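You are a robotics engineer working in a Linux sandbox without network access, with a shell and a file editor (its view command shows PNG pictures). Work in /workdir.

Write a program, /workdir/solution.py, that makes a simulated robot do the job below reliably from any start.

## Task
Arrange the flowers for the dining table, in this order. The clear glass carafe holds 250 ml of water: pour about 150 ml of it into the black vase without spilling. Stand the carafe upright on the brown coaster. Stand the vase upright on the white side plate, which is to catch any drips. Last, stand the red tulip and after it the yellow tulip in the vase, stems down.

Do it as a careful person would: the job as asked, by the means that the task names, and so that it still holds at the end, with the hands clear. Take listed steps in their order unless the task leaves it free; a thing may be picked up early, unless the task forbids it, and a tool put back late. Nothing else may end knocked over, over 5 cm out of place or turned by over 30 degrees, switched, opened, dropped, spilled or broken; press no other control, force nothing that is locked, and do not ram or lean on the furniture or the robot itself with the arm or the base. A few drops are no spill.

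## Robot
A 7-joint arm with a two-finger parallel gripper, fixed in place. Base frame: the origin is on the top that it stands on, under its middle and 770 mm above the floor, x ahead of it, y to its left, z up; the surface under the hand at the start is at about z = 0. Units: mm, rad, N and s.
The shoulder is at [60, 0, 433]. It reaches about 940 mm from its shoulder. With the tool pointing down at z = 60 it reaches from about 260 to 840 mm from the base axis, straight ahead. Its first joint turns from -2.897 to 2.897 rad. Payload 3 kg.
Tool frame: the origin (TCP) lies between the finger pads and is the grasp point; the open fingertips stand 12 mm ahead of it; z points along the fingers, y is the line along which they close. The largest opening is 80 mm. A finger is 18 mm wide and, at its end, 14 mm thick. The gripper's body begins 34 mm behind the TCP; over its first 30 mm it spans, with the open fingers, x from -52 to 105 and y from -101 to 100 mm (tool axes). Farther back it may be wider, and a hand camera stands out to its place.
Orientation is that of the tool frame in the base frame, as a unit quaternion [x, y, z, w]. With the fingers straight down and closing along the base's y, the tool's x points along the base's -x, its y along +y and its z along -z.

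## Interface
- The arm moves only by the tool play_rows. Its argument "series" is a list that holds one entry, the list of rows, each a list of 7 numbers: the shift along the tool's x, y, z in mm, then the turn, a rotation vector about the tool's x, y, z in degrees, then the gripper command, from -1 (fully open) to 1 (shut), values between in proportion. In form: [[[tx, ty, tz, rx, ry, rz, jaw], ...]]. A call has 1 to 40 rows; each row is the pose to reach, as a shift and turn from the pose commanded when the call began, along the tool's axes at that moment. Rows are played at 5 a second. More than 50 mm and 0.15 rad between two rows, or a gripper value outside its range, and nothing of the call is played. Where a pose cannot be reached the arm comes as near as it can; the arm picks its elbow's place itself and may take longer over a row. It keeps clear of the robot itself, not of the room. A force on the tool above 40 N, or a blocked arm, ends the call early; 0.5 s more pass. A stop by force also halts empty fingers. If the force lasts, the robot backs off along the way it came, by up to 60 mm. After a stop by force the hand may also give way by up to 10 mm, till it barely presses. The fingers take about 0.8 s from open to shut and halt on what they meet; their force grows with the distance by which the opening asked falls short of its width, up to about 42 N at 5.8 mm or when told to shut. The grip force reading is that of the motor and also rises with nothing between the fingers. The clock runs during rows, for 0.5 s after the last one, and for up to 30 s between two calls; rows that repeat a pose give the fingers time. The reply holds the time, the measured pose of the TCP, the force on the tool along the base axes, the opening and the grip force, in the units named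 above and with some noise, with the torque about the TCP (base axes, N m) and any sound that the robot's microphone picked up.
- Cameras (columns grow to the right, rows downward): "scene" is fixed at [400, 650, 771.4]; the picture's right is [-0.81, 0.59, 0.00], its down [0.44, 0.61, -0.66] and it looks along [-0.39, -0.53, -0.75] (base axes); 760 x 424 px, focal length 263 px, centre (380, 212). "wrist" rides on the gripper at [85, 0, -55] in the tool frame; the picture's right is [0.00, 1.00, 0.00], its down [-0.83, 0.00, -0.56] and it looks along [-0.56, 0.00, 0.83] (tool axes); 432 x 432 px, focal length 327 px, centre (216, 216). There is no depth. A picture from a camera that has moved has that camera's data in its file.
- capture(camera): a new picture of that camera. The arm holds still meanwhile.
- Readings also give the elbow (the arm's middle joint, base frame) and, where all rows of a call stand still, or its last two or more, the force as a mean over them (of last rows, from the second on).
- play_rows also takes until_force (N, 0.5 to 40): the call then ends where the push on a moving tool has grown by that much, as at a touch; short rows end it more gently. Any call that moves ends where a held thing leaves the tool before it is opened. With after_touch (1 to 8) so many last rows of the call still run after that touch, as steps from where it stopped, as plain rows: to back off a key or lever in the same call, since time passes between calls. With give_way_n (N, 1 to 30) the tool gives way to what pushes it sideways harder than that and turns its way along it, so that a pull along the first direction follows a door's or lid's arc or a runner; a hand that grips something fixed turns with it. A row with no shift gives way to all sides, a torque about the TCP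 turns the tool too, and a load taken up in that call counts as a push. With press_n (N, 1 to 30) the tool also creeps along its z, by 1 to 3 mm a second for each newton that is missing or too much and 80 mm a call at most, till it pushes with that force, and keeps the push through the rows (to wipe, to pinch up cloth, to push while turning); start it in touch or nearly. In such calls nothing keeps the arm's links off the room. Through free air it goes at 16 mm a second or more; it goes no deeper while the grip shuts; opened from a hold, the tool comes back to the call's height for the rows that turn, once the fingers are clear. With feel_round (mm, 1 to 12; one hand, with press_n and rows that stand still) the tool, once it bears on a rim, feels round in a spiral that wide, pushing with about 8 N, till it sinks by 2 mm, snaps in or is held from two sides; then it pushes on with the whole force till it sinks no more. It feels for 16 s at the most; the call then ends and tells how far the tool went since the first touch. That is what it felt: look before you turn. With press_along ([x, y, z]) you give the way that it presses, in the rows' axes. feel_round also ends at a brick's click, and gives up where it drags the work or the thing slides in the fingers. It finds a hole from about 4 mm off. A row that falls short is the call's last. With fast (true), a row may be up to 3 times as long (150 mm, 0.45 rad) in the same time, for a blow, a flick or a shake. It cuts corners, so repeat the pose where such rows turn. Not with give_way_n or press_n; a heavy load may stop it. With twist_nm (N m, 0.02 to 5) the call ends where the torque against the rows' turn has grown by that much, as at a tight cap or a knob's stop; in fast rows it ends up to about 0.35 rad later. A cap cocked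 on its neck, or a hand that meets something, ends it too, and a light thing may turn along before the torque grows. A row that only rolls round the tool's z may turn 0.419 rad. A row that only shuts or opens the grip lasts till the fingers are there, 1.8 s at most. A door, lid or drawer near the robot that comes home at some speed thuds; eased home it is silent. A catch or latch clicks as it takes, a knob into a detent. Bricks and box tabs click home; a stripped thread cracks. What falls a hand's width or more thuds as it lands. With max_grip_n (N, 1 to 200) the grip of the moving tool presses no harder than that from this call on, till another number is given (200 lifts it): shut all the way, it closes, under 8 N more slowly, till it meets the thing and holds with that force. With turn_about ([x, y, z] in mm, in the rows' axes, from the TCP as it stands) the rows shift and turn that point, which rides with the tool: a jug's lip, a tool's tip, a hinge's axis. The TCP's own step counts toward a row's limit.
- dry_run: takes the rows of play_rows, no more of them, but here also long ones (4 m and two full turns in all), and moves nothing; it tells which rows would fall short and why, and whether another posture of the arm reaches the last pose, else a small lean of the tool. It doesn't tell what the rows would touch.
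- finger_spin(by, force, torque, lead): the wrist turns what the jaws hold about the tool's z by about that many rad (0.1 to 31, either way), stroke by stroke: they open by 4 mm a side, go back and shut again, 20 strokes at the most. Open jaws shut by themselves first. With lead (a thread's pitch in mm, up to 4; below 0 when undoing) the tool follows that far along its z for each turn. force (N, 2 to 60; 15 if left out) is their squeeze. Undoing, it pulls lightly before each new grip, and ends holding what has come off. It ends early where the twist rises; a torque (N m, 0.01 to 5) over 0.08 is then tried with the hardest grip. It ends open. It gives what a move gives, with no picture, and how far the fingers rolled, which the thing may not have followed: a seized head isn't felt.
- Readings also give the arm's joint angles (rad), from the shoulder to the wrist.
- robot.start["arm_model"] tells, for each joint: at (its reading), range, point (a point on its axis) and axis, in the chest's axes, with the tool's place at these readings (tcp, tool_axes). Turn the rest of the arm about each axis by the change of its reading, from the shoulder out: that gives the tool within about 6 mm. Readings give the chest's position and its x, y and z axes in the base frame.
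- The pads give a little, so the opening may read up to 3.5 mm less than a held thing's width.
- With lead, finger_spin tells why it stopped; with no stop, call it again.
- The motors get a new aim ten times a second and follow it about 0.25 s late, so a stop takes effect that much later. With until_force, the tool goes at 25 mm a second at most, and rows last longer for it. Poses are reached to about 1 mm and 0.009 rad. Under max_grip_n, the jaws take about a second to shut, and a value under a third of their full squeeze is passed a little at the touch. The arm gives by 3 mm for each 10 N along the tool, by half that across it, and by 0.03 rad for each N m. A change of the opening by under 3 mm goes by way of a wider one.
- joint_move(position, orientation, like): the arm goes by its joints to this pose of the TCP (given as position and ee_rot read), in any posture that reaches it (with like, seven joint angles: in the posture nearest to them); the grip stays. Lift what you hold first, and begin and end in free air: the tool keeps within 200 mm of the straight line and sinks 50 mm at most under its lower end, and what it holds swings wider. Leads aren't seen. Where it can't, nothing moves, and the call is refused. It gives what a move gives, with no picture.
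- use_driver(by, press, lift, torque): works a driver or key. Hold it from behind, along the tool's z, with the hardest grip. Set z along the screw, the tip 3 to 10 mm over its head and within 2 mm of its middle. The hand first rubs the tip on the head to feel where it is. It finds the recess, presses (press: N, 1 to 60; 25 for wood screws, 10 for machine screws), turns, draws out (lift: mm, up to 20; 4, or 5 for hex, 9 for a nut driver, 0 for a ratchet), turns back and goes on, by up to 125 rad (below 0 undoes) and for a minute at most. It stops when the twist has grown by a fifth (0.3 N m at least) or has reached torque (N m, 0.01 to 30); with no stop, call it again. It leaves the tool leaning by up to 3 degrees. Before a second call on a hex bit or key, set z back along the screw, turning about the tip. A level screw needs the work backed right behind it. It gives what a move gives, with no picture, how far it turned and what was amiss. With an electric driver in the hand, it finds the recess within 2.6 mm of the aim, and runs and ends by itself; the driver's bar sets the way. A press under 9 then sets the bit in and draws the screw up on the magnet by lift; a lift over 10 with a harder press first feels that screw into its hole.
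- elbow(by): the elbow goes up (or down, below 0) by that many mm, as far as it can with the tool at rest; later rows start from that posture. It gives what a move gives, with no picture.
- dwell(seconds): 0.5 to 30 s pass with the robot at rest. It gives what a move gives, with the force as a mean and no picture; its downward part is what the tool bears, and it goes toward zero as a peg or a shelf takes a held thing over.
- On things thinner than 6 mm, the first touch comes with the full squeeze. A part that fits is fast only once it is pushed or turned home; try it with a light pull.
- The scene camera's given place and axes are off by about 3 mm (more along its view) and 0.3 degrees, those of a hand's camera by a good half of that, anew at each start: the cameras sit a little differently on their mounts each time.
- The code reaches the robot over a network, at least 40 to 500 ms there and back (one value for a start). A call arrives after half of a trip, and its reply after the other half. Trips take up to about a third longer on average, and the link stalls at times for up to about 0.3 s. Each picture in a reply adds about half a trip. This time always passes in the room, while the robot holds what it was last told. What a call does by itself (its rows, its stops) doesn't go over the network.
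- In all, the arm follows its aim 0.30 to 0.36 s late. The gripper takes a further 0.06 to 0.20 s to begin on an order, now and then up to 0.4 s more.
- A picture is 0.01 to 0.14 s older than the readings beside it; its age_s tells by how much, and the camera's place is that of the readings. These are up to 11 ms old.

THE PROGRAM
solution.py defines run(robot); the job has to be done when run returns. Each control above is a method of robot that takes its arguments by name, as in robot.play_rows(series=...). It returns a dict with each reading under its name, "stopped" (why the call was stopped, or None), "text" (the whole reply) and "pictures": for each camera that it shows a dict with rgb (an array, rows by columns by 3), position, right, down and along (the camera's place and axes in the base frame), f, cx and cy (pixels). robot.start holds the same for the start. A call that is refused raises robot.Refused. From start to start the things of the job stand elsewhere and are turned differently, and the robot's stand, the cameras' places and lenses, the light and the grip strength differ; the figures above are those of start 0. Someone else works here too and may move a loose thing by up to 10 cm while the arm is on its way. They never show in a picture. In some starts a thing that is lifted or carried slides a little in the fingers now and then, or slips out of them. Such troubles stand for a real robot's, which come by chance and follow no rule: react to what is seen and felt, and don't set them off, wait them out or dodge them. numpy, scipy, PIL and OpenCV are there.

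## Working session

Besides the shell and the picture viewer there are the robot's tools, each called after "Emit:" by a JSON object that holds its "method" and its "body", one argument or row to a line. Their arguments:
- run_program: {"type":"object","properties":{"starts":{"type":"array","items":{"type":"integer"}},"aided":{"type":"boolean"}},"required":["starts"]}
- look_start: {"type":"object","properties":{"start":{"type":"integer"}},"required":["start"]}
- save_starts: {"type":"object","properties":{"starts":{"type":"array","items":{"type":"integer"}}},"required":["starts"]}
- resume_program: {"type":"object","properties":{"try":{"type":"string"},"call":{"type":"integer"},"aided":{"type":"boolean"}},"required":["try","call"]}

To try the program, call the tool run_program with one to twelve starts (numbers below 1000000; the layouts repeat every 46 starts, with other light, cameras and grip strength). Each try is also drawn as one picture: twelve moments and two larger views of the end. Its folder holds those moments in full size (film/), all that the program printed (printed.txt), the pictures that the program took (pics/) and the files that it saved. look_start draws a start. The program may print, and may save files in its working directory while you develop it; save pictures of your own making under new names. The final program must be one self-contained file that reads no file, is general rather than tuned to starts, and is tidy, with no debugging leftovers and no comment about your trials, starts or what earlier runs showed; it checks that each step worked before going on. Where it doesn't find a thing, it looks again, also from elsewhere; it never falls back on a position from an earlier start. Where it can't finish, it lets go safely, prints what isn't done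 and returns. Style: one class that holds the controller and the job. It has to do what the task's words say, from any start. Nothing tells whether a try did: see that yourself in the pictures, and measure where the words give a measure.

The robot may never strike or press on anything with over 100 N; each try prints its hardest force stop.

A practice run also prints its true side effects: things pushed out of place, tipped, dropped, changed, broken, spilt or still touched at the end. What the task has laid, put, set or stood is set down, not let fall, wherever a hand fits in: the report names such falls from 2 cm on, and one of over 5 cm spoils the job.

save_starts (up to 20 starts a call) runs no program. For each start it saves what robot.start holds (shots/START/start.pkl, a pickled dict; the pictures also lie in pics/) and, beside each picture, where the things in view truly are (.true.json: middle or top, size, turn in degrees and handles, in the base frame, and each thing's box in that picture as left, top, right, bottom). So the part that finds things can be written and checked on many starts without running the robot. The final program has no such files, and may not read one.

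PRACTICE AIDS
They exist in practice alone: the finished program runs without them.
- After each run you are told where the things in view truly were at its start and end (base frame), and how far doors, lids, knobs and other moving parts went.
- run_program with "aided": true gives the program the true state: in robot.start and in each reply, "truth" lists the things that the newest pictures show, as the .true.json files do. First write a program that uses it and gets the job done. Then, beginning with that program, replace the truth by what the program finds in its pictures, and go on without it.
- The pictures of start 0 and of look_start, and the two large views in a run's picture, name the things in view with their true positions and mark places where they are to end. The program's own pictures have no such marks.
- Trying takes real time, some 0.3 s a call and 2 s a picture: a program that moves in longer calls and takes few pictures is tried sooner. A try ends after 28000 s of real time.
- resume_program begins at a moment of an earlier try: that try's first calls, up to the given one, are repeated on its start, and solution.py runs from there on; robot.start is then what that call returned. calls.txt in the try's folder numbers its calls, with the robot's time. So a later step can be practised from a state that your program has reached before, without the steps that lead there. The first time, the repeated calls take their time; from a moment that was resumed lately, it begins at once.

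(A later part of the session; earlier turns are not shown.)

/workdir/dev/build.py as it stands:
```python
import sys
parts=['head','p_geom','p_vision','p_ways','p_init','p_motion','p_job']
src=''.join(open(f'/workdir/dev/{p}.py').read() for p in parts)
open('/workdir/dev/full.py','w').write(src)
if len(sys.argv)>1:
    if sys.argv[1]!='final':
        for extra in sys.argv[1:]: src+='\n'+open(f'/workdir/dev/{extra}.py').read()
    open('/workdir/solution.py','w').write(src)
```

```bash
cd /workdir; cat dev/p_vision.py; cat dev/show.py
```

```text
# ---------------------------------------------------------------- the things

# Round things: (radius, height) of their outline, and the upright cylinders (radius, bottom, top) that hold them.
OUTLINES = {"vase": [(48, 0), (56, 12), (64, 50), (67, 70), (67, 90), (64, 110), (47, 198)],
            "plate": [(60, 0), (100, 19)],
            "coaster": [(50, 6)],
            "carafe": [(46, 30)]}
POSTS = {"vase": [(68, 0, 120), (57, 120, 150), (47, 150, 199)],
         "carafe": [(49, 0, 140), (38, 140, 250)],
         "plate": [(100, 0, 20)],
         "coaster": [(50, 0, 6)]}
# The same for a lying tulip: distance from the base of its head, radius, top.
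TULIP_POSTS = [(35, 42, 36), (-45, 42, 22), (-125, 42, 16), (-195, 30, 13), (-245, 22, 11), (-285, 22, 9)]
VASE_TOP, CARAFE_TOP, CARAFE_RIM = 199.0, 249.0, 36.0
CLUTTER_HEIGHT = 250.0
# The floor plan: a grid of places at table height, as far as the arm reaches.
CELL = 8
PLAN = np.moveaxis(np.mgrid[-1000:1001:CELL, -1000:1001:CELL, :1][..., 0], 0, -1) + at(SHOULDER, 0)
TULIPS = ("red tulip", "yellow tulip")
STEM, HEAD = 302.0, 65.0
THINGS = ("vase", "plate", "coaster", "carafe") + TULIPS
MATS = {"carafe": "coaster", "vase": "plate"}
# The height and distance of a close look at a thing.
CLOSE_LOOKS = {"vase": (150, 320), "plate": (10, 430), "coaster": (6, 400), "carafe": (230, 280),
               "red tulip": (10, 400), "yellow tulip": (10, 400)}


# ---------------------------------------------------------------- seeing

def ramp(x, low, high):
    return np.clip((x - low) / (high - low), 0, 1)


def circle(radius, z=0.0, count=24):
    return radius * level(np.arange(count) * 2 * np.pi / count) + z * UP


def grid(middle, reach, step):
    """Places on a level grid, within reach of middle."""
    x, y = (step * np.mgrid[-(reach // step):reach // step + 1, -(reach // step):reach // step + 1]).reshape(2, -1)
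    return (np.stack([x, y, 0 * x], 1)[np.hypot(x, y) <= reach] + middle).astype(np.float32)


def pixels(view, points):
    """Columns, rows and depths of points in a view."""
    x, y, depth = np.moveaxis((np.asarray(points, np.float32) - view["eye"]) @ view["axes"], -1, 0)
    scale = view["f"] / np.maximum(depth, 1)
    return view["cx"] - 0.5 + x * scale, view["cy"] - 0.5 + y * scale, depth


def make_view(picture, joints, opening, load=()):
    """A picture as maps of how much each pixel looks like each thing, with the robot itself blanked out."""
    view = {key: float(picture[key]) for key in ("f", "cx", "cy")}
    view["eye"] = np.float32(picture["position"])
    view["axes"] = np.float32([picture["right"], picture["down"], picture["along"]]).T
    red, green, blue = np.log(cv2.GaussianBlur(np.float32(picture["rgb"]), (0, 0), 0.6) + 8).transpose(2, 0, 1)
    warm, tan, bright = red - green, green - blue, green - np.log(np.float32(130))
    woody = (warm > 0.1) & (warm < 0.4) & (tan > 0.1) & (tan < 0.45) & (bright > -0.9)
    if woody.mean() > 0.04:
        warm = warm - 0.8 * (np.median(warm[woody]) - 0.225)
        tan = tan - 0.8 * (np.median(tan[woody]) - 0.26)
        bright = bright - np.median(bright[woody])
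    lit, plain = ramp(bright, -1.2, -0.8), ramp(warm, 0.6, 0.45) * ramp(tan, 0.9, 0.7) * ramp(warm, 0.08, 0.14)
    stem = ramp(tan - 2 * warm, 0.15, 0.6) * ramp(warm, 0.2, 0.05) * ramp(tan, 0.15, 0.3) * ramp(bright, -2.2, -1.7)
    view["maps"] = {
        "wood": plain * lit,
        "bare": np.maximum(plain * lit, ramp(warm, 0.01, 0.06) * ramp(bright, -0.5, -0.25)),
        "plate": ramp(warm + tan, 0.38, 0.2) * ramp(warm, -0.2, -0.12) * ramp(bright, -0.55, -0.2),
        "vase": ramp(bright, -0.55, -1.15) * (1 - stem) * ramp(warm, 0.9, 0.7),
        "coaster": 2 * ramp(tan, 0.15, 0.55) * plain,
        "carafe": 2 * ramp(warm + 0.5 * tan + 0.3 * bright, 0.45, 0.15),
        "clear": ramp(bright, -1.0, -0.6) * ramp(warm, -0.06, 0.0) * (1 - stem),
        "rim": ramp(cv2.morphologyEx(bright, cv2.MORPH_BLACKHAT, np.ones((7, 7))), 0.1, 0.6),
        "stem": stem,
        "red tulip": ramp(warm, 0.55, 0.9) * ramp(tan, 0.45, 0.25),
        "yellow tulip": ramp(tan, 0.65, 0.95) * ramp(warm, -0.05, 0.05) * ramp(warm, 0.55, 0.4) * lit}
    view["hidden"] = robot_mask(view, bright.shape, joints, opening, load)
    for kind, values in view["maps"].items():
        values[view["hidden"] & ~((kind in TULIPS) & (values > 0.5))] = np.nan
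    return view


def robot_mask(view, shape, joints, opening, load):
    """The pixels that show the robot, its stand or its load."""
    def box(low, high):
        return low + np.indices((2, 2, 2)).reshape(3, -1).T * np.subtract(high, low)

    tool = tool_pose(joints)
    solids = [box(STAND_PLATE[0] + 70 * UP, STAND_PLATE[1])]
    solids += [np.r_[circle(radius, z), circle(radius, min(z + 50, top))] + [x, y, 0]
               for x, y, radius, bottom, top in STAND_POSTS for z in range(bottom, min(top, 700), 50)]
    solids += [apply(tool, box([-11, side * (opening / 2 - 2), near], [11, side * (opening / 2 + thick), far]))
               for side in (1, -1) for thick, near, far in ((16, -14, 14), (28, -32, -8))]
    link, centres, radii = ball_centres(joints, load)
    on_hand = np.linalg.norm(view["eye"] - tool[:3, 3]) < 120
    for i, (centre, radius) in enumerate(zip(centres, radii)):
        if not (on_hand and link[i] == 6 and i < len(ARM_BALLS)):
            sight = unit(centre - view["eye"])
            solids.append(centre + (radius + 8) * unit(np.cross(circle(1) @ view["axes"].T, sight)))
    mask = np.zeros(shape, np.uint8)
    for solid in solids:
        u, v, depth = pixels(view, solid)
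        if (depth > 10).sum() > 2:
            cv2.fillConvexPoly(mask, cv2.convexHull(np.int32(np.c_[u, v][depth > 10].round())), 1)
    return mask > 0


def sample(view, kind, points):
    """The values of one of the maps at rows of points; NaN where the view doesn't show them."""
    u, v, depth = pixels(view, points)
    u, v = np.where(depth > 10, u, -9).reshape(-1, u.shape[-1]), v.reshape(-1, u.shape[-1])
    parts = [cv2.remap(view["maps"][kind], u[i:i + 30000], v[i:i + 30000], cv2.INTER_LINEAR, borderValue=np.nan)
             for i in range(0, len(u), 30000)]
    return np.concatenate(parts).reshape(depth.shape)


def mean_seen(values, share=0.5):
    """Row means over what is seen; NaN where less than that share is."""
    seen = np.isfinite(values).sum(-1)
    return np.where(seen >= share * values.shape[-1], np.nansum(values, -1) / np.maximum(seen, 1), np.nan)


def outline(name, places, eye, count):
    """Points on the outline of a round thing at each place as seen from eye, and the outward directions there."""
    radius, z = np.float32(OUTLINES[name]).T
    sight = unit(places + z.mean() * UP - eye)[:, None]
    side = unit(np.cross(sight, [0.01, 0.003, 1]))
    ring = circle(1, count=count)
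    out = across = np.float32(ring[:, :1] * side + ring[:, 1:2] * np.cross(sight, side))
    sight, foot = np.float32(sight), (places - eye)[:, None]
    for _ in range(2):
        flat = np.hypot(out[..., :1], out[..., 1:2]) + 1e-6
        best = (radius * flat + z * out[..., 2:]).argmax(-1)[..., None]
        points = np.concatenate([radius[best] * out[..., :2] / flat, z[best]], -1)
        out = across - sight * ((foot + points) * across).sum(-1, keepdims=True) / ((foot + points) * sight).sum(-1, keepdims=True)
    return places[:, None] + points, out


def likeness(view, name, places, slack):
    """For each place, how well the view shows the thing within slack of it: about 1 if so, NaN if it can't tell."""
    if name in TULIPS:
        head, around = (places[:, None] + circle(radius, 18, 8) for radius in (9, 55))
        return mean_seen(sample(view, name, head)) - np.nan_to_num(mean_seen(sample(view, name, around)))
    score = np.full(len(places), np.nan)
    shown = np.isfinite(sample(view, "wood", places[:, None] + np.float32(circle(40, 20, 3)))).any(1)
    if not shown.any():
        return score
    places = np.float32(places[shown])
    count = 20 if slack > 4 else 48
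    edge, out = outline(name, places, view["eye"], count)
    apart = 12 if name == "carafe" else slack
    step = sample(view, name, edge - apart * out) - sample(view, name, edge + apart * out)
    all_round = (mean_seen(step) + np.fmin.reduce(mean_seen(step.reshape(len(step), 4, -1)), 1)) / 2
    core = mean_seen(sample(view, name, (edge + edge.mean(1, keepdims=True)) / 2), 0.2)
    if name == "carafe":
        rings = [sample(view, "rim", places[:, None] + circle(CARAFE_RIM + offset, CARAFE_TOP, count))
                 for offset in (0, -slack / 2, slack / 2, -slack - 5, slack + 5)]
        line = ramp(mean_seen((np.max(rings[:3], 0) + rings[0]) / 2 - np.minimum(rings[3], rings[4])), 0.1, 0.7)
        water = ramp(all_round, 0, 0.6) * ramp(mean_seen(sample(view, "wood", edge + 20 * out)), 0.4, 0.8)
        clear = ramp(mean_seen(sample(view, "clear", edge - 15 * out)), 0.4, 0.8)
        unseen = np.isnan(line) & np.isnan(water)
        line, water, clear = np.nan_to_num(line, nan=0.3), np.nan_to_num(water, nan=0.3), np.nan_to_num(clear, nan=0.7)
        both = 0.4 * line + water * (0.25 + 0.8 * line) if slack > 4 else line * (0.9 * line + 0.2 * water)
        score[shown] = np.where(unseen, np.nan, clear * both)
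    elif name == "coaster":
        score[shown] = 1.2 * all_round * ramp(core, 0.9, 1.3)
    else:
        score[shown] = mean_seen(step) * ramp(core, 0.3, 0.75)
    return score


def evidence(views, name, places, slack):
    """The views' joint vote for the thing at each place: above 0 where more speaks for it than against it."""
    votes = np.array([likeness(view, name, places, slack) for view in views]) - 0.25
    return np.nansum(np.where(votes < 0, 0.5 * votes, votes), 0)


def pinpoint(views, name, guess, reach):
    """The place within reach of guess where the views show the thing best, and their vote for it."""
    places = grid(guess, reach, 4)
    votes = evidence(views, name, places, 8)
    vote, places = votes.max(), grid(places[votes.argmax()], 28 if name == "carafe" else 12, 1.5)
    votes = evidence(views, name, places, 3.5)
    weights = np.maximum(votes - votes.max() + 0.15 * np.ptp(votes), 0) + 1e-9
    return weights @ places / weights.sum(), max(vote, votes.max())


def stem_points(base, yaw, along, aside=0.0):
    """Points of a lying tulip whose head begins at base and points towards yaw."""
    along, yaw = np.asarray(along, float)[:, None], np.asarray(yaw)
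    line = along * level(yaw)[..., None, :] + aside * level(yaw + np.pi / 2)[..., None, :]
    return np.asarray(base)[..., None, :] * [1, 1, 0] + line + (16 + along * 12.5 / STEM) * UP


def trace_tulip(views, name, head):
    """From the place of a lying tulip's head: where its stem meets the head, its heading, and how green the stem is."""
    def shown(kind, bases, yaws, along, aside=0.0):
        values = np.concatenate([sample(view, kind, stem_points(bases, yaws, along, aside)) for view in views], -1)
        return np.nan_to_num(mean_seen(values, 0.1))

    def fit(bases, yaws):
        score = 0
        for along in (np.arange(-24, -3, 3), np.arange(-200, -24, 8), np.arange(-STEM + 3, -200, 6)):
            score += shown("stem", bases, yaws, along) - sum(shown("stem", bases, yaws, along, s) for s in (-7, 7)) / 4
        for s in (-6, 0, 6):
            score += (shown(name, bases, yaws, np.arange(8, 58, 4), s) - shown("wood", bases, yaws, np.arange(3, 58, 4), s)) / 6
        score -= 0.5 * (shown("stem", bases, yaws, [2, 4, 6, 9]) + shown("stem", bases, yaws, -STEM - np.array([2, 4, 6, 9])))
        return score + 0.5 * (shown("stem", bases, yaws, [-2, -4, -6]) + shown("stem", bases, yaws, -STEM + np.array([2, 4, 6])))

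    yaws = np.radians(np.arange(0, 360, 0.7))
    yaw = yaws[shown("stem", head - 35 * level(yaws), yaws, np.arange(-STEM, 0, 6)).argmax()]
    base = head - 35 * level(yaw)
    for size in (3.0, 1.0):
        along, near, far = size * np.mgrid[-5:6, -3:4, -4:5].reshape(3, -1)
        bases = base + along[:, None] * level(yaw) + near[:, None] * level(yaw + np.pi / 2)
        yaws = yaw + (near - far) / STEM
        scores = fit(bases, yaws)
        weights = np.maximum(scores - scores.max() + 0.12, 0)
        base, yaw = weights @ bases / weights.sum(), weights @ yaws / weights.sum()
    return at(base, 0), yaw, float(shown("stem", base[None], np.array([yaw]), np.arange(-STEM, 0, 6))[0])


def find_head(views, name, places):
    """The middle of a tulip's head among those places, and the views' vote for it."""
    votes = evidence(views, name, places - 18 * UP, 8)
    weights = np.maximum(votes - votes.max() + 0.1, 0)
    return weights @ places / weights.sum(), votes.max()


def find_table(views):
    """Which places of the floor plan lie on the table top."""
    seen = np.array([sample(view, "wood", PLAN) for view in views])
    wood = ndimage.binary_opening(np.nansum(seen - 0.3, 0) > 0.3, iterations=3)
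    labels, _ = ndimage.label(wood)
    table = np.zeros(wood.shape, np.uint8)
    if wood.any():
        cells = np.argwhere(labels == np.bincount(labels[wood]).argmax())
        cv2.fillConvexPoly(table, cv2.convexHull(np.int32(cells[:, ::-1])), 1)
    return ndimage.binary_erosion(table, iterations=2) & ((PLAN < STAND_PLATE[0]) | (PLAN > STAND_PLATE[1]))[..., :2].any(-1)


def find_clutter(views, table, known, height=70):
    """Upright cylinders round whatever hides the wood from all views, but for the known balls (x, y, z, radius)."""
    through = []
    for view in views:
        bare = view["maps"]["bare"].copy()
        for u, v, depth, radius in zip(*pixels(view, known[:, :3]), known[:, 3]):
            if depth > 100:
                cv2.circle(bare, (int(u), int(v)), int(view["f"] * radius / depth), np.nan, -1)
        ground = view["eye"] + (PLAN + height * UP - view["eye"]) * view["eye"][2] / (view["eye"][2] - height)
        on_table = ndimage.map_coordinates(table, np.moveaxis(ground - PLAN[0, 0], -1, 0)[:2] / CELL, order=0)
        seen = sample({**view, "maps": {"bare": bare}}, "bare", ground)
        through.append(np.where(on_table, cv2.GaussianBlur(seen, (3, 3), 0), np.nan))
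    covered = table & (np.fmax.reduce(through) < 0.7) & (np.linalg.norm(PLAN - at(SHOULDER, 0), axis=-1) < 950)
    depth, posts = CELL * ndimage.distance_transform_edt(ndimage.binary_closing(covered, iterations=2)), []
    while depth.max() > 30:
        x, y, _ = PLAN[np.unravel_index(depth.argmax(), depth.shape)]
        posts.append((x, y, depth.max() + 40, 0, CLUTTER_HEIGHT))
        depth[np.hypot(PLAN[..., 0] - x, PLAN[..., 1] - y) < depth.max() + 15] = 0
    return posts
import sys,pickle;sys.path.insert(0,'dev')
from full import *;from mont import mont
def view_of(l):
    return make_view(l['pic'],l['q'],l['width'],load_of(l['held']['name'],l['held']['hold']) if l['held'] else ())
if __name__=='__main__':
    L=pickle.load(open(f'runs/{sys.argv[1]}/log.pkl','rb'));ims=[];labs=[]
    for k in map(int,sys.argv[4:]):
        l=L[k];v=view_of(l);im=l['pic']['rgb'].copy()
        cs,_=cv2.findContours(np.uint8(v['hidden']),cv2.RETR_LIST,cv2.CHAIN_APPROX_NONE);cv2.drawContours(im,cs,-1,(0,128,255),1)
        ims.append(im);labs.append(f"{k} {l['tag']}")
    mont(ims,'dev/m.png',int(sys.argv[2]),float(sys.argv[3]),labs)
```

```bash
cd /workdir; for s in 24 15 31; do echo == $s; cat runs/023_start$s/printed.txt; n=$(grep -n "vase touched" runs/023_start$s/trace.txt | head -1 | cut -d: -f1); sed -n "$((n-32)),$((n+2))p" runs/023_start$s/trace.txt | grep -v LOC | sed 's/stopped in row \([0-9]*\).*asked;[^(]*  / TOUCH\1 /; s/; the commanded.*ro //; s/  */ /g' | awk '/weigh/{if(n++)next} !/weigh/{n=0} {print}' | cut -c1-200; done
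```

```text
== 24
poured 155 ml
trying to stand the vase on the plate: the vase touched something on its way
all done
#127 t328 pick_up/balance/weigh p[377.2 285.4 192. ] F[ 0.2 0. -9.5] M[39. 1. 1.] w8.6 g40 
#129 PIC24 scene carry/check_unmoved/watch
#130 t342 touch_down/carry/play p[134.9 362.8 208.5] F[ 0.7 0.1 -9.5] M[32. 10. 1.] w7.9 g40 TOUCH13 vase(143,327,126 t1)
#131 t344 carry/ease_vase/play p[154.5 367.8 212. ] F[ 0. -0.1 -9.4] M[33. 7. 3.] w7.9 g40 vase(162,333,129 t2)
#132 t346 ease_vase/set_down/weigh p[154.4 367.8 212. ] F[-0.1 -0.1 -9.6] M[33. 6. 1.] w7.9 g40 
#133 t348 ease_vase/set_down/play p[155. 368.9 209. ] F[ 0.3 -0.5 -9.1] M[35. 7. -2.] w7.9 g40 vase(163,334,126 t2)
#134 t350 ease_vase/set_down/weigh p[155. 368.8 209. ] F[ 0.1 0.3 -9.4] M[34. 7. 2.] w7.9 g41 
#135 t352 ease_vase/set_down/play p[155.5 368.2 207.3] F[-0.4 0.3 -8.8] M[33. 6. -3.] w7.7 g40 vase(163,334,124 t2)
#136 t353 ease_vase/set_down/weigh p[155.5 368.2 207.4] F[ 0.1 -0. -9.5] M[34. 4. -3.] w7.7 g39 
#137 t355 ease_vase/set_down/play p[156.2 368.7 204.8] F[ 0.2 -0.6 -9.9] M[31. 4. 2.] w7.7 g40 vase(164,334,122 t2)
#138 t356 ease_vase/set_down/weigh p[156.1 368.7 204.8] F[ 0.1 0. -9.5] M[34. 9. -1.] w7.7 g40 
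#139 t358 ease_vase/set_down/play p[154.8 367.9 203. ] F[-0.6 0.3 -9.1] M[36. 11. -2.] w7.7 g40 vase(163,333,120 t2)
#140 t360 ease_vase/set_down/weigh p[154.9 368. 203.1] F[ 0.1 0.1 -9.4] M[31. 6. 0.] w7.7 g40 
#141 t362 ease_vase/set_down/play p[155.4 368.6 199.7] F[ -0.2 -0.1 -10. ] M[29. 7. 1.] w7.7 g40 vase(163,334,117 t2)
#142 t363 ease_vase/set_down/weigh p[155.3 368.6 199.7] F[-0.1 0. -9.6] M[33. 7. 1.] w7.7 g40 
#143 t365 ease_vase/set_down/play p[154.9 368.1 196.5] F[ 0. -0.5 -9.1] M[25. 7. -2.] w7.5 g40 vase(160,337,111 t5)
#144 t367 ease_vase/set_down/weigh p[155. 368.1 196.5] F[ 0.1 0.1 -9.4] M[31. 6. 0.] w7.5 g40 
#145 t369 ease_vase/set_down/play p[154.8 368.9 193.6] F[ 0.6 -0.8 -10.2] M[26. 1. -1.] w7.5 g40 vase(160,338,108 t5)
#146 t370 ease_vase/set_down/weigh p[154.9 368.8 193.6] F[ 0.1 0.1 -9.6] M[27. 4. 1.] w7.5 g39 
#147 t372 ease_vase/set_down/play p[154.8 368.6 191.8] F[ -0.3 -0.2 -10.2] M[25. 6. 3.] w7.5 g40 vase(160,337,106 t5)
#148 t374 ease_vase/set_down/weigh p[154.8 368.6 191.8] F[ 0.3 -0. -9.3] M[27. 5. -2.] w7.5 g40 vase(160,338,106 t5)
#149 t376 ease_vase/set_down/play p[155.6 368. 190.1] F[-0.2 0.5 -9.7] M[28. 5. -2.] w7.5 g40 vase(160,337,104 t5)
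#150 t377 ease_vase/set_down/weigh p[155.6 368. 190.1] F[ 0.1 -0.1 -9.6] M[28. 4. 1.] w7.5 g41 
#151 t379 ease_vase/set_down/play p[155.3 369.6 189.2] F[-1.5 1.5 -0.5] M[9. 0. 3.] w7.5 g40 vase(160,338,103 t4)
#152 t381 ease_vase/set_down/weigh p[155.3 369.5 189.2] F[-1.5 2.1 -1. ] M[11. 0. -3.] w7.5 g40 
#153 t383 set_down/release/set_opening p[155.4 370.1 189.4] F[-0.8 1.7 -1.2] M[0. 3. 4.] w12.0 g1 vase(159,339,103 t4)
#154 t385 set_down/release/set_opening p[154.8 369.5 189. ] F[-0.7 1.9 -0.7] M[ 2. 1. -1.] w17.0 g0 vase(159,340,102 t3)
#155 t387 release/withdraw/set_opening p[154.8 369.9 188.3] F[-0.9 1.4 -2.1] M[-6. -1. 0.] w39.9 g0 vase(157,345,100 t0)
#156 t390 release/withdraw/play p[166.8 371.2 289.6] F[-0.1 0.7 0.7] M[ 1. 1. -2.] w39.7 g0 vase(158,345,100 t0)
trying to stand the vase on the plate: the vase touched something on its way
#157 t392 look_at/go_to_best/travel p[184.4 327.5 379.6] F[-0.7 0.5 0.7] M[ 1. -2. 0.] w39.7 g0 
#158 PIC25 wrist find_on_mat/find/look_at
== 15
poured 146 ml
trying to stand the vase on the plate: the vase touched something on its way
trying to stand the red tulip in the vase: the red tulip slipped out of the fingers
all done
#119 t270 pick_up/balance/weigh p[ 461.9 -345.6 192.6] F[-0.2 -0.1 -9.4] M[-37. 0. -1.] w9.7 g28 
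#123 PIC24 scene carry/check_unmoved/watch vase(461,-309,114 t2)
#124 t275 touch_down/carry/play p[ 453.3 -349.8 192.4] F[ 0.3 -0.3 -9.8] M[-36. -2. 2.] w8.7 g28 TOUCH1 vase(453,-312,114 t1)
#125 t276 carry/ease_vase/play p[ 453.3 -349.7 196.3] F[-0.9 0.5 -9. ] M[-37. 4. -2.] w8.7 g28 vase(453,-312,118 t1)
#126 t278 ease_vase/set_down/weigh p[ 453.4 -349.7 196.3] F[ 0. 0.2 -9.8] M[-38. -2. 1.] w8.7 g28 
#127 t279 ease_vase/set_down/play p[ 453.9 -349.2 193.9] F[ -0.5 -0.6 -10.5] M[-35. 0. 2.] w8.7 g28 vase(453,-312,115 t1)
#128 t280 ease_vase/set_down/weigh p[ 453.8 -349.3 193.9] F[ 0.2 0. -9.5] M[-36. 0. 0.] w8.7 g28 
#129 t282 ease_vase/set_down/play p[ 453.8 -349.6 191.8] F[ 0.3 0.4 -9.8] M[-35. -2. 2.] w8.7 g27 vase(453,-312,113 t1)
#130 t283 ease_vase/set_down/weigh p[ 453.8 -349.5 191.9] F[-0. -0. -9.7] M[-37. -3. -1.] w8.7 g28 
#131 t285 ease_vase/set_down/play p[ 453.4 -349.3 189.6] F[-0.1 1. -8.9] M[-38. -3. 2.] w8.7 g28 vase(453,-312,111 t1)
#132 t286 ease_vase/set_down/weigh p[ 453.4 -349.3 189.7] F[-0. -0.1 -9.6] M[-29. -2. 0.] w8.7 g28 
#133 t288 ease_vase/set_down/play p[ 453.4 -349.6 186.4] F[ 0.2 0.4 -8.6] M[-40. -4. -2.] w8.7 g28 vase(453,-312,108 t1)
#134 t289 ease_vase/set_down/weigh p[ 453.4 -349.6 186.5] F[-0.2 -0. -9.2] M[-41. -1. -1.] w8.7 g28 
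#135 t290 ease_vase/set_down/play p[ 453.3 -349.7 184. ] F[ 0.1 -0.6 -10.1] M[-33. 1. 0.] w8.7 g28 vase(453,-312,106 t1)
#136 t292 ease_vase/set_down/weigh p[ 453.3 -349.7 184. ] F[ 0. 0.1 -9.8] M[-35. 0. 1.] w8.7 g28 
#137 t293 ease_vase/set_down/play p[ 453.8 -348.9 181.5] F[ -0.3 -0.1 -10. ] M[-37. 1. 0.] w8.7 g28 vase(453,-311,103 t1)
#138 t294 ease_vase/set_down/weigh p[ 453.8 -348.9 181.6] F[ 0.1 0.1 -9.6] M[-36. 1. 0.] w8.7 g28 
#139 t296 ease_vase/set_down/play p[ 453.8 -349. 179.3] F[-0.5 -0.3 -8.4] M[-33. -2. -1.] w8.7 g28 vase(453,-311,101 t1)
#140 t297 ease_vase/set_down/weigh p[ 453.7 -349.1 179.3] F[ 0.2 0.3 -9.5] M[-35. -2. 1.] w8.7 g28 vase(453,-312,101 t1)
#141 t299 ease_vase/set_down/play p[ 453.9 -350. 178.5] F[ 0.5 -1.3 -5.7] M[-25. -2. 2.] w8.7 g28 vase(453,-312,100 t0)
#142 t300 ease_vase/set_down/weigh p[ 453.9 -349.9 178.5] F[-0.1 -2.1 -4.5] M[-31. 1. 3.] w8.7 g28 
#143 t301 ease_vase/set_down/play p[ 453.8 -350.4 178.3] F[-0.2 -2.9 -2. ] M[-25. 2. -2.] w8.6 g28 
#144 t303 ease_vase/set_down/weigh p[ 453.9 -350.4 178.2] F[-0.3 -3.1 -1.6] M[-26. 5. 4.] w8.6 g28 
#145 t304 ease_vase/set_down/play p[ 453.7 -351.2 177.8] F[ 0.5 -2.7 0.1] M[-20. 3. 2.] w8.6 g28 vase(453,-313,100 t0)
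#146 t305 ease_vase/set_down/weigh p[ 453.7 -351.2 177.8] F[-0.5 -3.9 0.4] M[-22. -1. -1.] w8.6 g29 
#147 t307 set_down/release/set_opening p[ 453.4 -350.7 178. ] F[-0.1 0. -1.8] M[ 2. -3. -2.] w12.7 g0 vase(453,-312,100 t0)
#148 t309 set_down/release/set_opening p[ 453.6 -350.5 178. ] F[-0.2 0.1 -0.1] M[ 4. 2. -2.] w17.9 g0 
#149 t310 release/withdraw/set_opening p[ 453.6 -350.5 178. ] F[ 0.1 -0.1 -0.1] M[-1. 2. -1.] w39.7 g0 
#150 t313 release/withdraw/play p[ 453.6 -351.6 279.4] F[-0.2 -0.7 -0.6] M[-3. 0. 2.] w39.7 g0 
trying to stand the vase on the plate: the vase touched something on its way
#151 t315 look_at/go_to_best/travel p[ 494.5 -296.4 375.2] F[-0.4 0.4 -0.4] M[ 1. 2. -1.] w39.7 g0 
#152 PIC25 wrist find_on_mat/find/look_at
== 31
poured 150 ml
trying to stand the vase on the plate: the vase touched something on its way
all done
#121 PIC24 scene carry/check_unmoved/watch
#122 t271 touch_down/carry/play p[198.3 349.3 207.3] F[-0.2 0.1 -8.6] M[ 13. -31. 0.] w7.7 g31 TOUCH9 vase(167,342,121 t4)
#123 t274 carry/ease_vase/play p[224.9 360.6 212.7] F[ 0.2 0.1 -9.1] M[ 6. -30. 1.] w7.7 g31 vase(194,352,126 t4)
#124 t275 ease_vase/set_down/weigh p[224.9 360.7 212.8] F[ 0. 0.1 -9.5] M[ 5. -30. -2.] w7.7 g31 
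#125 t277 ease_vase/set_down/play p[224.4 360. 209. ] F[ 0.8 0.5 -9.6] M[ 8. -28. 4.] w7.7 g31 vase(193,352,122 t4)
#126 t278 ease_vase/set_down/weigh p[224.4 360. 209. ] F[-0. 0.2 -9.6] M[ 10. -29. -1.] w7.7 g31 vase(193,352,123 t4)
#127 t279 ease_vase/set_down/play p[224.3 360.2 206.2] F[-0.5 -0.5 -9.9] M[ 7. -28. -6.] w7.7 g30 vase(193,352,120 t4)
#128 t281 ease_vase/set_down/weigh p[224.3 360.3 206.3] F[ 0.3 0. -9.4] M[ 4. -25. 4.] w7.7 g31 
#129 t282 ease_vase/set_down/play p[224.4 360.8 203.9] F[ 0.8 -0.8 -9.1] M[ 7. -27. 1.] w7.7 g31 vase(193,353,117 t4)
#130 t284 ease_vase/set_down/weigh p[224.4 360.8 203.9] F[ 0. 0. -9.3] M[ 6. -29. -1.] w7.7 g30 
#131 t285 ease_vase/set_down/play p[225.2 360.4 202.1] F[ 0.3 0.7 -9.9] M[ 10. -29. 0.] w7.7 g31 vase(194,352,116 t4)
#132 t286 ease_vase/set_down/weigh p[225.2 360.4 202.1] F[ 0. 0.1 -9.3] M[ 8. -32. -5.] w7.7 g31 
#133 t288 ease_vase/set_down/play p[225. 360. 199.6] F[ 0.1 -0.8 -10. ] M[ 9. -28. 0.] w7.7 g31 vase(194,352,113 t4)
#134 t289 ease_vase/set_down/weigh p[225. 360. 199.7] F[-0.1 -0.1 -9.5] M[ 10. -28. 0.] w7.7 g31 
#135 t291 ease_vase/set_down/play p[225.3 360.1 196.5] F[ 0.2 0.8 -10.1] M[ 9. -31. -6.] w7.7 g31 vase(194,352,110 t4)
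#136 t292 ease_vase/set_down/weigh p[225.3 360.2 196.6] F[ 0.2 -0.1 -9.4] M[ 5. -30. 2.] w7.7 g31 
#137 t294 ease_vase/set_down/play p[224.3 360.2 193.8] F[ 0.8 -0.2 -9.3] M[ 10. -27. 2.] w7.7 g30 vase(193,352,108 t4)
#138 t295 ease_vase/set_down/weigh p[224.4 360.2 193.9] F[ 0.2 -0. -9.5] M[ 10. -25. -1.] w7.7 g31 
#139 t297 ease_vase/set_down/play p[224.4 360.7 191.7] F[ 0.6 0.8 -9.6] M[ 9. -28. 0.] w7.7 g31 vase(193,353,105 t4)
#140 t298 ease_vase/set_down/weigh p[224.4 360.7 191.7] F[-0. -0.1 -9.7] M[ 6. -29. -1.] w7.7 g31 
#141 t300 ease_vase/set_down/play p[224.5 360.5 189.7] F[ 0.8 0.1 -8.9] M[ 9. -31. 4.] w7.7 g31 vase(193,352,103 t4)
#142 t301 ease_vase/set_down/weigh p[224.5 360.4 189.7] F[ 0.2 -0.2 -9.3] M[ 6. -26. -1.] w7.5 g31 
#143 t302 ease_vase/set_down/play p[225. 361.5 189.1] F[ 3.2 -1.3 -0.4] M[ -7. -20. 3.] w7.5 g31 vase(193,353,103 t4)
#144 t304 ease_vase/set_down/weigh p[224.9 361.5 189.1] F[ 2.6 -0.5 -1.4] M[ -8. -17. 5.] w7.5 g31 
#145 t305 ease_vase/set_down/play p[224.9 361.5 189.1] F[ 3.4 -0.8 -1.6] M[ -6. -20. 5.] w7.5 g31 
#146 t306 ease_vase/set_down/weigh p[224.9 361.5 189.1] F[ 2.6 -0.6 -1.7] M[ -5. -15. 5.] w7.5 g31 
#147 t308 ease_vase/set_down/play p[226.4 361.9 188.5] F[ 3. -1.4 0.8] M[-9. 2. 5.] w7.5 g31 vase(194,353,102 t3)
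#148 t309 ease_vase/set_down/weigh p[226.4 361.9 188.4] F[ 2.8 -0.5 1.2] M[-8. -3. 4.] w7.5 g31 
#149 t311 set_down/release/set_opening p[226.9 362.2 188.6] F[ 1.5 0.4 -2.1] M[-1. 0. -1.] w12.2 g1 vase(195,352,102 t3)
#150 t312 set_down/release/set_opening p[226.9 362. 187.9] F[ 1.5 0.3 -1. ] M[-2. 0. -2.] w16.5 g1 vase(196,352,101 t2)
#151 t314 release/withdraw/set_opening p[226.4 361.9 188.6] F[ 0.3 -0.2 -0.4] M[-2. 0. -4.] w40.3 g0 vase(200,353,100 t0)
#152 t317 release/withdraw/play p[226.7 370.8 288.2] F[-0.4 0.3 0.8] M[ 0. 0. -1.] w40.3 g0 
trying to stand the vase on the plate: the vase touched something on its way
#153 t319 look_at/go_to_best/travel p[175.4 359.8 380. ] F[ 0.3 -0.4 -0.1] M[-1. 1. -1.] w40.3 g0 
#154 PIC25 wrist find_on_mat/find/look_at
```

```bash
cd /workdir; python3 dev/build.py; python3 dev/show.py 023_start13 3 1 37 54 56 65 39 41; sed -n 1,200p dev/p_geom.py | grep -n "SHUT_FINGERS\|FINGER_BALLS\|STAND_P\|ARM_BALLS" 
```

```text
137:ARM_BALLS = np.array(
148:FINGER_BALLS = np.array([(0, -50, -12, 22), (0, 50, -12, 22), (0, 0, -8, 20)], float)
149:SHUT_FINGERS = np.array([(0, 0, -8, 22)], float)
151:STAND_PLATE = np.array([[-198.0, -131, 0], [150, 219, 101]])
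152:STAND_POSTS = [(20, 0, 112, 100, 175), (45, 0, 85, 175, 250), (-165, 178, 30, 100, 1400)]
159:    balls = np.vstack([ARM_BALLS] + [np.r_[6, ball] for ball in load])
```

View /workdir/dev/m.png

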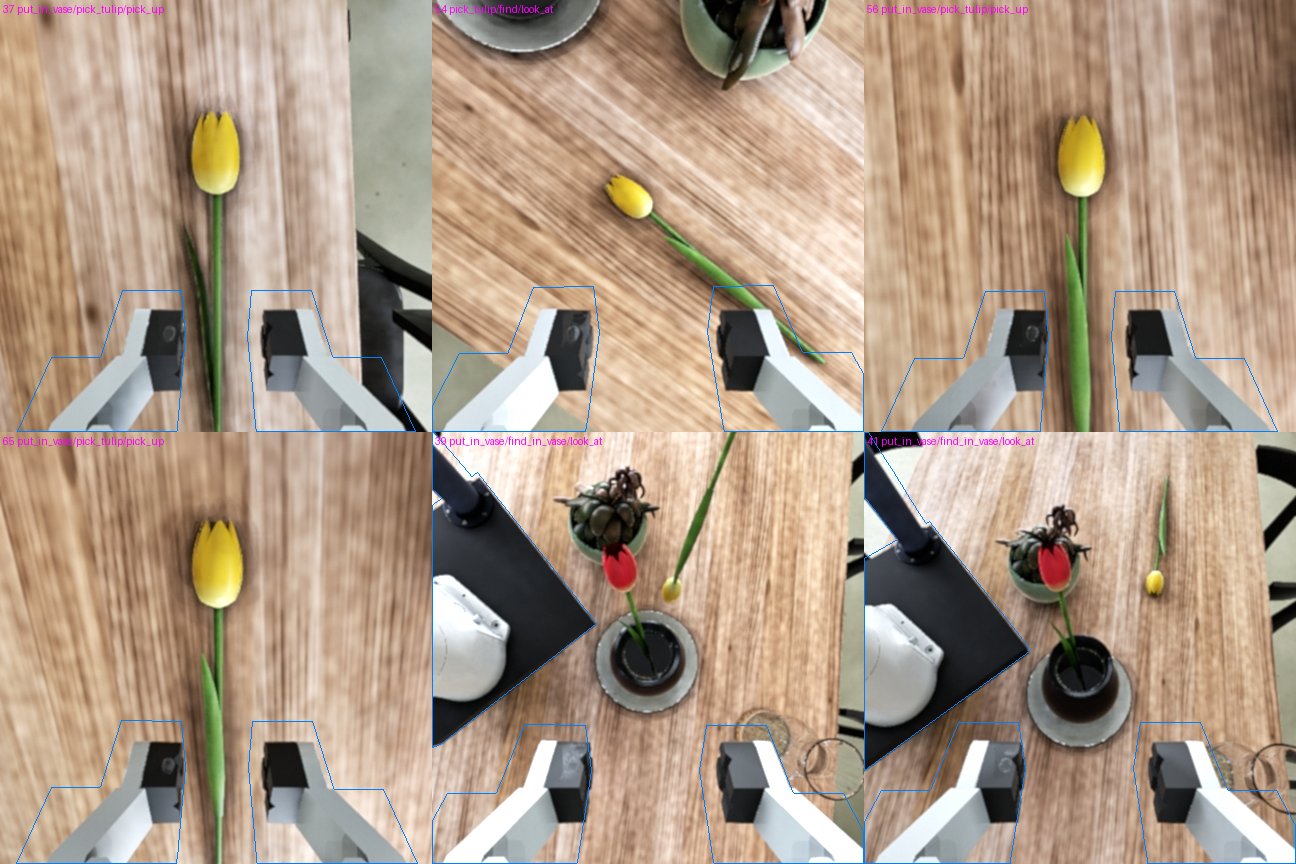

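```bash
cd /workdir; cat dev/x.py; cat dev/build.py; cat dev/sub.py; cat dev/head.py; sed -n 1,12p runs/023_start13/calls.txt; grep -n "" runs/023_start13/calls.txt | sed -n 183,202p | cut -c1-150
```

```text
def body(j):
    rng=np.random.default_rng(int(abs(j.joints).sum()*1e4)%9999);done=set()
    def once(k):
        new=k not in done;done.add(k);return new
    def nudge(name,lo=50,hi=100):
        for _ in range(50):
            d=rng.uniform(lo,hi)*level(rng.uniform(0,6.28));p=j.places[name]+d
            posts=j.room(gone=[name])[1]+STAND_POSTS
            if gap_to_posts((p+5*UP)[None,None],np.array([{'plate':100,'vase':68}.get(name,50)]),posts)[0]>15 and np.linalg.norm(clear_of_stand(p,90)-p)<1:
                j.places[name]=p;print('INJECT',name,d.round());return
    pu,pl,call,ins,ps=j.pick_up,j.play,j.call,j.insert,j.watch
    def pick_up(name,*a,**k):
        if once('move'+name):nudge(name)
        return pu(name,*a,**k)
    def watch(*a):
        r=ps(*a)
        if not a and j.held and sys._getframe(2 if False else 1).f_code.co_name=='carry':
            if j.held['name']=='carafe' and j.poured>100 and once('coaster'):nudge('coaster')
            if j.held['name']=='vase' and 'v1' in done and once('plate'):nudge('plate',40,80)
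        return r
    def fumble(w):
        j.robot.play_rows(series=[[[0,0,0,0,0,0,1-w/40]]*3]);j.robot.play_rows(series=[[[0,0,0,0,0,0,1.0]]*4])
    def play(frames,step=28.,step_angle=.1,touch=None):
        if j.held and j.held['name']=='vase' and touch==3.5 and once('v1'):
            k=max(1,int(len(frames)*rng.uniform(.3,.85)));pl(frames[:k],step,step_angle,touch)
            print('INJECT vase fumble at',np.linalg.norm(((j.tool@inverse(j.held['hold']))[:3,3]-j.places['plate'])[:2]).round());fumble(14)
            return pl(frames[k:],step,step_angle,touch)
        return pl(frames,step,step_angle,touch)
    def call2(control,**k):
        if control=='joint_move' and j.held and j.held['name']=='yellow tulip' and not once('y0') and once('y1'):
            print('INJECT drop');fumble(20)
        return call(control,**k)
    def insert(name):
        if name=='red tulip' and once('r'):
            print('INJECT early touch');lo=j.lower
            def pl2(frames,step=28.,step_angle=.1,touch=None):
                j.play=play;pl(frames[:1],step,step_angle,touch);return True
            se=j.settle
            def se2(f):se(f);j.settle=se;j.play=pl2
            j.settle=se2
        return ins(name)
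    j.pick_up,j.play,j.call,j.insert,j.watch=pick_up,play,call2,insert,watch
    j.run()
import sys
def run(robot):traced(robot,body)
import sys
parts=['head','p_geom','p_vision','p_ways','p_init','p_motion','p_job']
src=''.join(open(f'/workdir/dev/{p}.py').read() for p in parts)
open('/workdir/dev/full.py','w').write(src)
if len(sys.argv)>1:
    if sys.argv[1]!='final':
        for extra in sys.argv[1:]: src+='\n'+open(f'/workdir/dev/{extra}.py').read()
    open('/workdir/solution.py','w').write(src)
def sub(f,*pairs):
    f='/workdir/dev/'+f+'.py';s=open(f).read()
    for a,b in pairs:
        if isinstance(a,tuple):
            i=s.index(a[0]);k=s.index(a[1],i+1) if a[1] else len(s);s=s[:i]+b+s[k:]
            continue
        assert s.count(a)==1,(s.count(a),a)
        s=s.replace(a,b)
    open(f,'w').write(s)
"""Pour water from a carafe into a vase, stand both on their mats, and put two tulips in the vase.

Lengths are in mm, angles in rad and forces in N, in the robot's base frame unless a name says otherwise.
"""
from collections import Counter, namedtuple

import cv2
import numpy as np
from scipy import ndimage
from scipy.spatial.transform import Rotation

# A foreseen course of the arm: its joints at both ends, its cost, and a label and the tool's poses for each stage.
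Plan = namedtuple("Plan", "start end cost labels ways")
1 2.0 s joint_move
2 4.1 s joint_move
3 4.3 s capture
4 4.6 s capture
5 6.9 s joint_move
6 7.1 s capture
7 9.4 s joint_move
8 9.6 s capture
9 12.0 s joint_move
10 12.2 s capture
11 14.5 s joint_move
12 14.8 s capture
183:183 418.4 s play_rows
184:184 423.5 s play_rows
185:185 430.9 s play_rows
186:186 433.9 s play_rows
187:187 434.1 s capture
188:188 439.9 s play_rows
189:189 445.1 s play_rows
190:190 447.0 s play_rows
191:191 448.4 s play_rows
192:192 450.1 s play_rows
193:193 453.4 s play_rows
194:194 456.0 s joint_move
195:195 456.2 s capture
196:196 456.6 s capture
197:197 458.3 s joint_move
198:198 458.5 s capture
199:199 460.6 s joint_move
200:200 460.8 s capture
201:201 462.7 s joint_move
202:202 462.9 s capture
```

```bash
cd /workdir; grep -n -B14 -A30 "slipped out" runs/023_start15/trace.txt | grep -v LOC | sed 's/stopped in row \([0-9]*\).*asked;[^(]*  / TOUCH\1 /; s/; the commanded.*ro //; s/  */ /g' | cut -c1-220; for r in runs/02[0-3]_start*; do grep -h "insert/lower\|put_in_vase/insert/play" $r/trace.txt | grep stopped | sed 's/.* p\[\([^]]*\)\].*/\1/' | awk -v r=$r '{printf "%s:%s ", substr(r,6), $3}'; done; echo
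```

```text
223-#199 t400 pick_up/go_to_best/travel p[ 659. -464.7 204.3] F[ 0.5 0.5 -0.3] M[ 1. 3. -4.] w39.6 g0 
224-#200 t402 pick_up/go_to_best/travel p[ 611.2 -523.2 180.1] F[ 0.6 0.3 -0.2] M[ 3. -2. -2.] w39.6 g0 
225-#201 t404 pick_tulip/pick_up/set_opening p[ 611.3 -523.1 180.1] F[-0.1 0.1 0.2] M[1. 0. 1.] w24.7 g0 
226-#202 PIC34 scene pick_up/check_unmoved/watch
227-#203 PIC35 wrist put_in_vase/pick_tulip/pick_up
229-#204 t406 pick_up/reach_in/play p[ 614.6 -524.9 58.3] F[ 0.2 -1. 0. ] M[ 0. -2. 0.] w24.7 g0 
230-#205 t410 pick_up/reach_in/play p[ 633.7 -527.2 19.4] F[ 0. -0.7 1.3] M[ 0. -1. 1.] w24.7 g0 
231-#206 t411 pick_tulip/pick_up/set_opening p[ 633.7 -527.3 19.7] F[0.1 0.2 0.7] M[0. 2. 1.] w6.2 g28 tulip1(531,-512,8 t88)
232-#207 t413 pick_tulip/pick_up/play p[ 633.2 -527.5 45. ] F[ 0.3 -0.7 -1.1] M[ 2. -2. 2.] w6.2 g29 tulip1(530,-512,34 t88)
233-#208 t418 insert/bring_tulip/play p[ 494.7 -512.9 344.7] F[-0.4 0.2 -0.3] M[-5. 2. 4.] w6.2 g28 tulip1(496,-503,240 t0)
234-#209 t424 insert/bring_tulip/play p[ 17.3 -430.9 535.4] F[0. 0.4 0.4] M[-1. -1. 0.] w0.0 g22 tulip1(19,-429,410 t13)
235-#210 t425 check_grip/withdraw/set_opening p[ 17.3 -430.9 535.3] F[-0.1 -0. -0. ] M[-2. -1. 1.] w40.1 g0 heard: thud, thud tulip1(144,-552,18 t87)
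236-#211 t428 check_grip/withdraw/play p[ -7.3 -523. 543.4] F[ 0.2 -0.5 -0.1] M[2. 1. 0.] w40.1 g0 heard: thud tulip1(199,-580,8 t88)
237:trying to stand the red tulip in the vase: the red tulip slipped out of the fingers
238-#212 t431 look_at/go_to_best/travel p[ 94.2 -458.9 619.1] F[-0.4 0. -0.3] M[1. 6. 2.] w40.1 g0 
239-#213 t433 look_at/go_to_best/travel p[ 14.1 -323.4 571.4] F[ 0.4 0.5 -1.2] M[0. 4. 5.] w40.1 g0 
240-#214 PIC36 wrist put_in_vase/find_in_vase/look_at
242-#215 PIC37 scene attempt/put_in_vase/find_in_vase
243-#216 t435 look_at/go_to_best/travel p[ -87.1 -295.6 540.1] F[-0.3 0.5 0.4] M[-1. -4. -1.] w40.1 g0 
244-#217 PIC38 wrist put_in_vase/find_in_vase/look_at
245-#218 t437 look_at/go_to_best/travel p[ 14.2 -402.5 554.1] F[-0.2 -0.2 0.3] M[ 0. -4. 0.] w40.1 g0 
246-#219 PIC39 wrist put_in_vase/find_in_vase/look_at
247-#220 t439 find/survey/travel p[ 74.7 -401.2 631.8] F[-0.4 0.1 -0.3] M[ 2. 3. -2.] w40.1 g0 
248-#221 t440 find/survey/travel p[ 126.1 -381.4 715.4] F[-0.1 -0.7 -0.3] M[-2. 3. 1.] w40.1 g0 
249-#222 PIC40 wrist pick_tulip/find/survey
250-#223 PIC41 scene pick_tulip/find/survey
251-#224 t443 find/survey/travel p[ 357. -249.2 715.2] F[ 0.8 -0.2 0.4] M[ 3. -1. -1.] w40.1 g0 
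252-#225 PIC42 wrist pick_tulip/find/survey
253-#226 t445 find/survey/travel p[447.4 0.7 714.9] F[0. 0.3 0.3] M[-2. -1. -1.] w40.1 g0 
254-#227 PIC43 wrist pick_tulip/find/survey
255-#228 t447 find/survey/travel p[355.9 249.8 715.6] F[-0.3 0.1 -0.6] M[-1. -5. 2.] w40.1 g0 
256-#229 PIC44 wrist pick_tulip/find/survey
257-#230 t449 find/survey/travel p[125.7 382.2 715.2] F[-0.5 0.3 0.2] M[1. 1. 0.] w40.1 g0 
258-#231 PIC45 wrist pick_tulip/find/survey
259-#232 PIC46 scene pick_tulip/find/survey
261-#233 t452 look_at/go_to_best/travel p[267.4 225.4 787.8] F[0.1 0.3 0.8] M[-1. 0. 0.] w40.1 g0 
262-#234 t455 look_at/go_to_best/travel p[494. 67.9 658.6] F[-0.6 -1.1 0.3] M[ 2. -3. -1.] w40.1 g0 
263-#235 t457 look_at/go_to_best/travel p[ 521. -240.4 491.7] F[-0.4 0.8 0.8] M[1. 2. 2.] w40.1 g0 
264-#236 t459 look_at/go_to_best/travel p[ 287.9 -490.7 314.3] F[0. 0.4 0.5] M[-1. 0. -1.] w40.1 g0 side plate(55,-300,10 t0)
265-#237 PIC47 wrist pick_tulip/find/look_at
267-#238 t464 pick_up/go_to_best/travel p[ 248.7 -492.4 215.3] F[-0.4 -0.3 1.2] M[-3. -2. -3.] w40.1 g0 
020_start12:294.8 020_start12:295.4 020_start25:285.7 020_start25:295.1 020_start26:287. 020_start26:296.6 020_start27:300.3 020_start27:312.7 020_start28:291.9 020_start28:300.1 020_start29:290. 020_start29:309. 023_start13:291. 023_start13:325.6 023_start15:292. 023_start15:301.3 023_start22:302.6 023_start22:303.1 023_start24:290.6 023_start24:316.1 023_start31:298.9 023_start31:298.2 023_start33:291.1 023_start33:296.6 
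```

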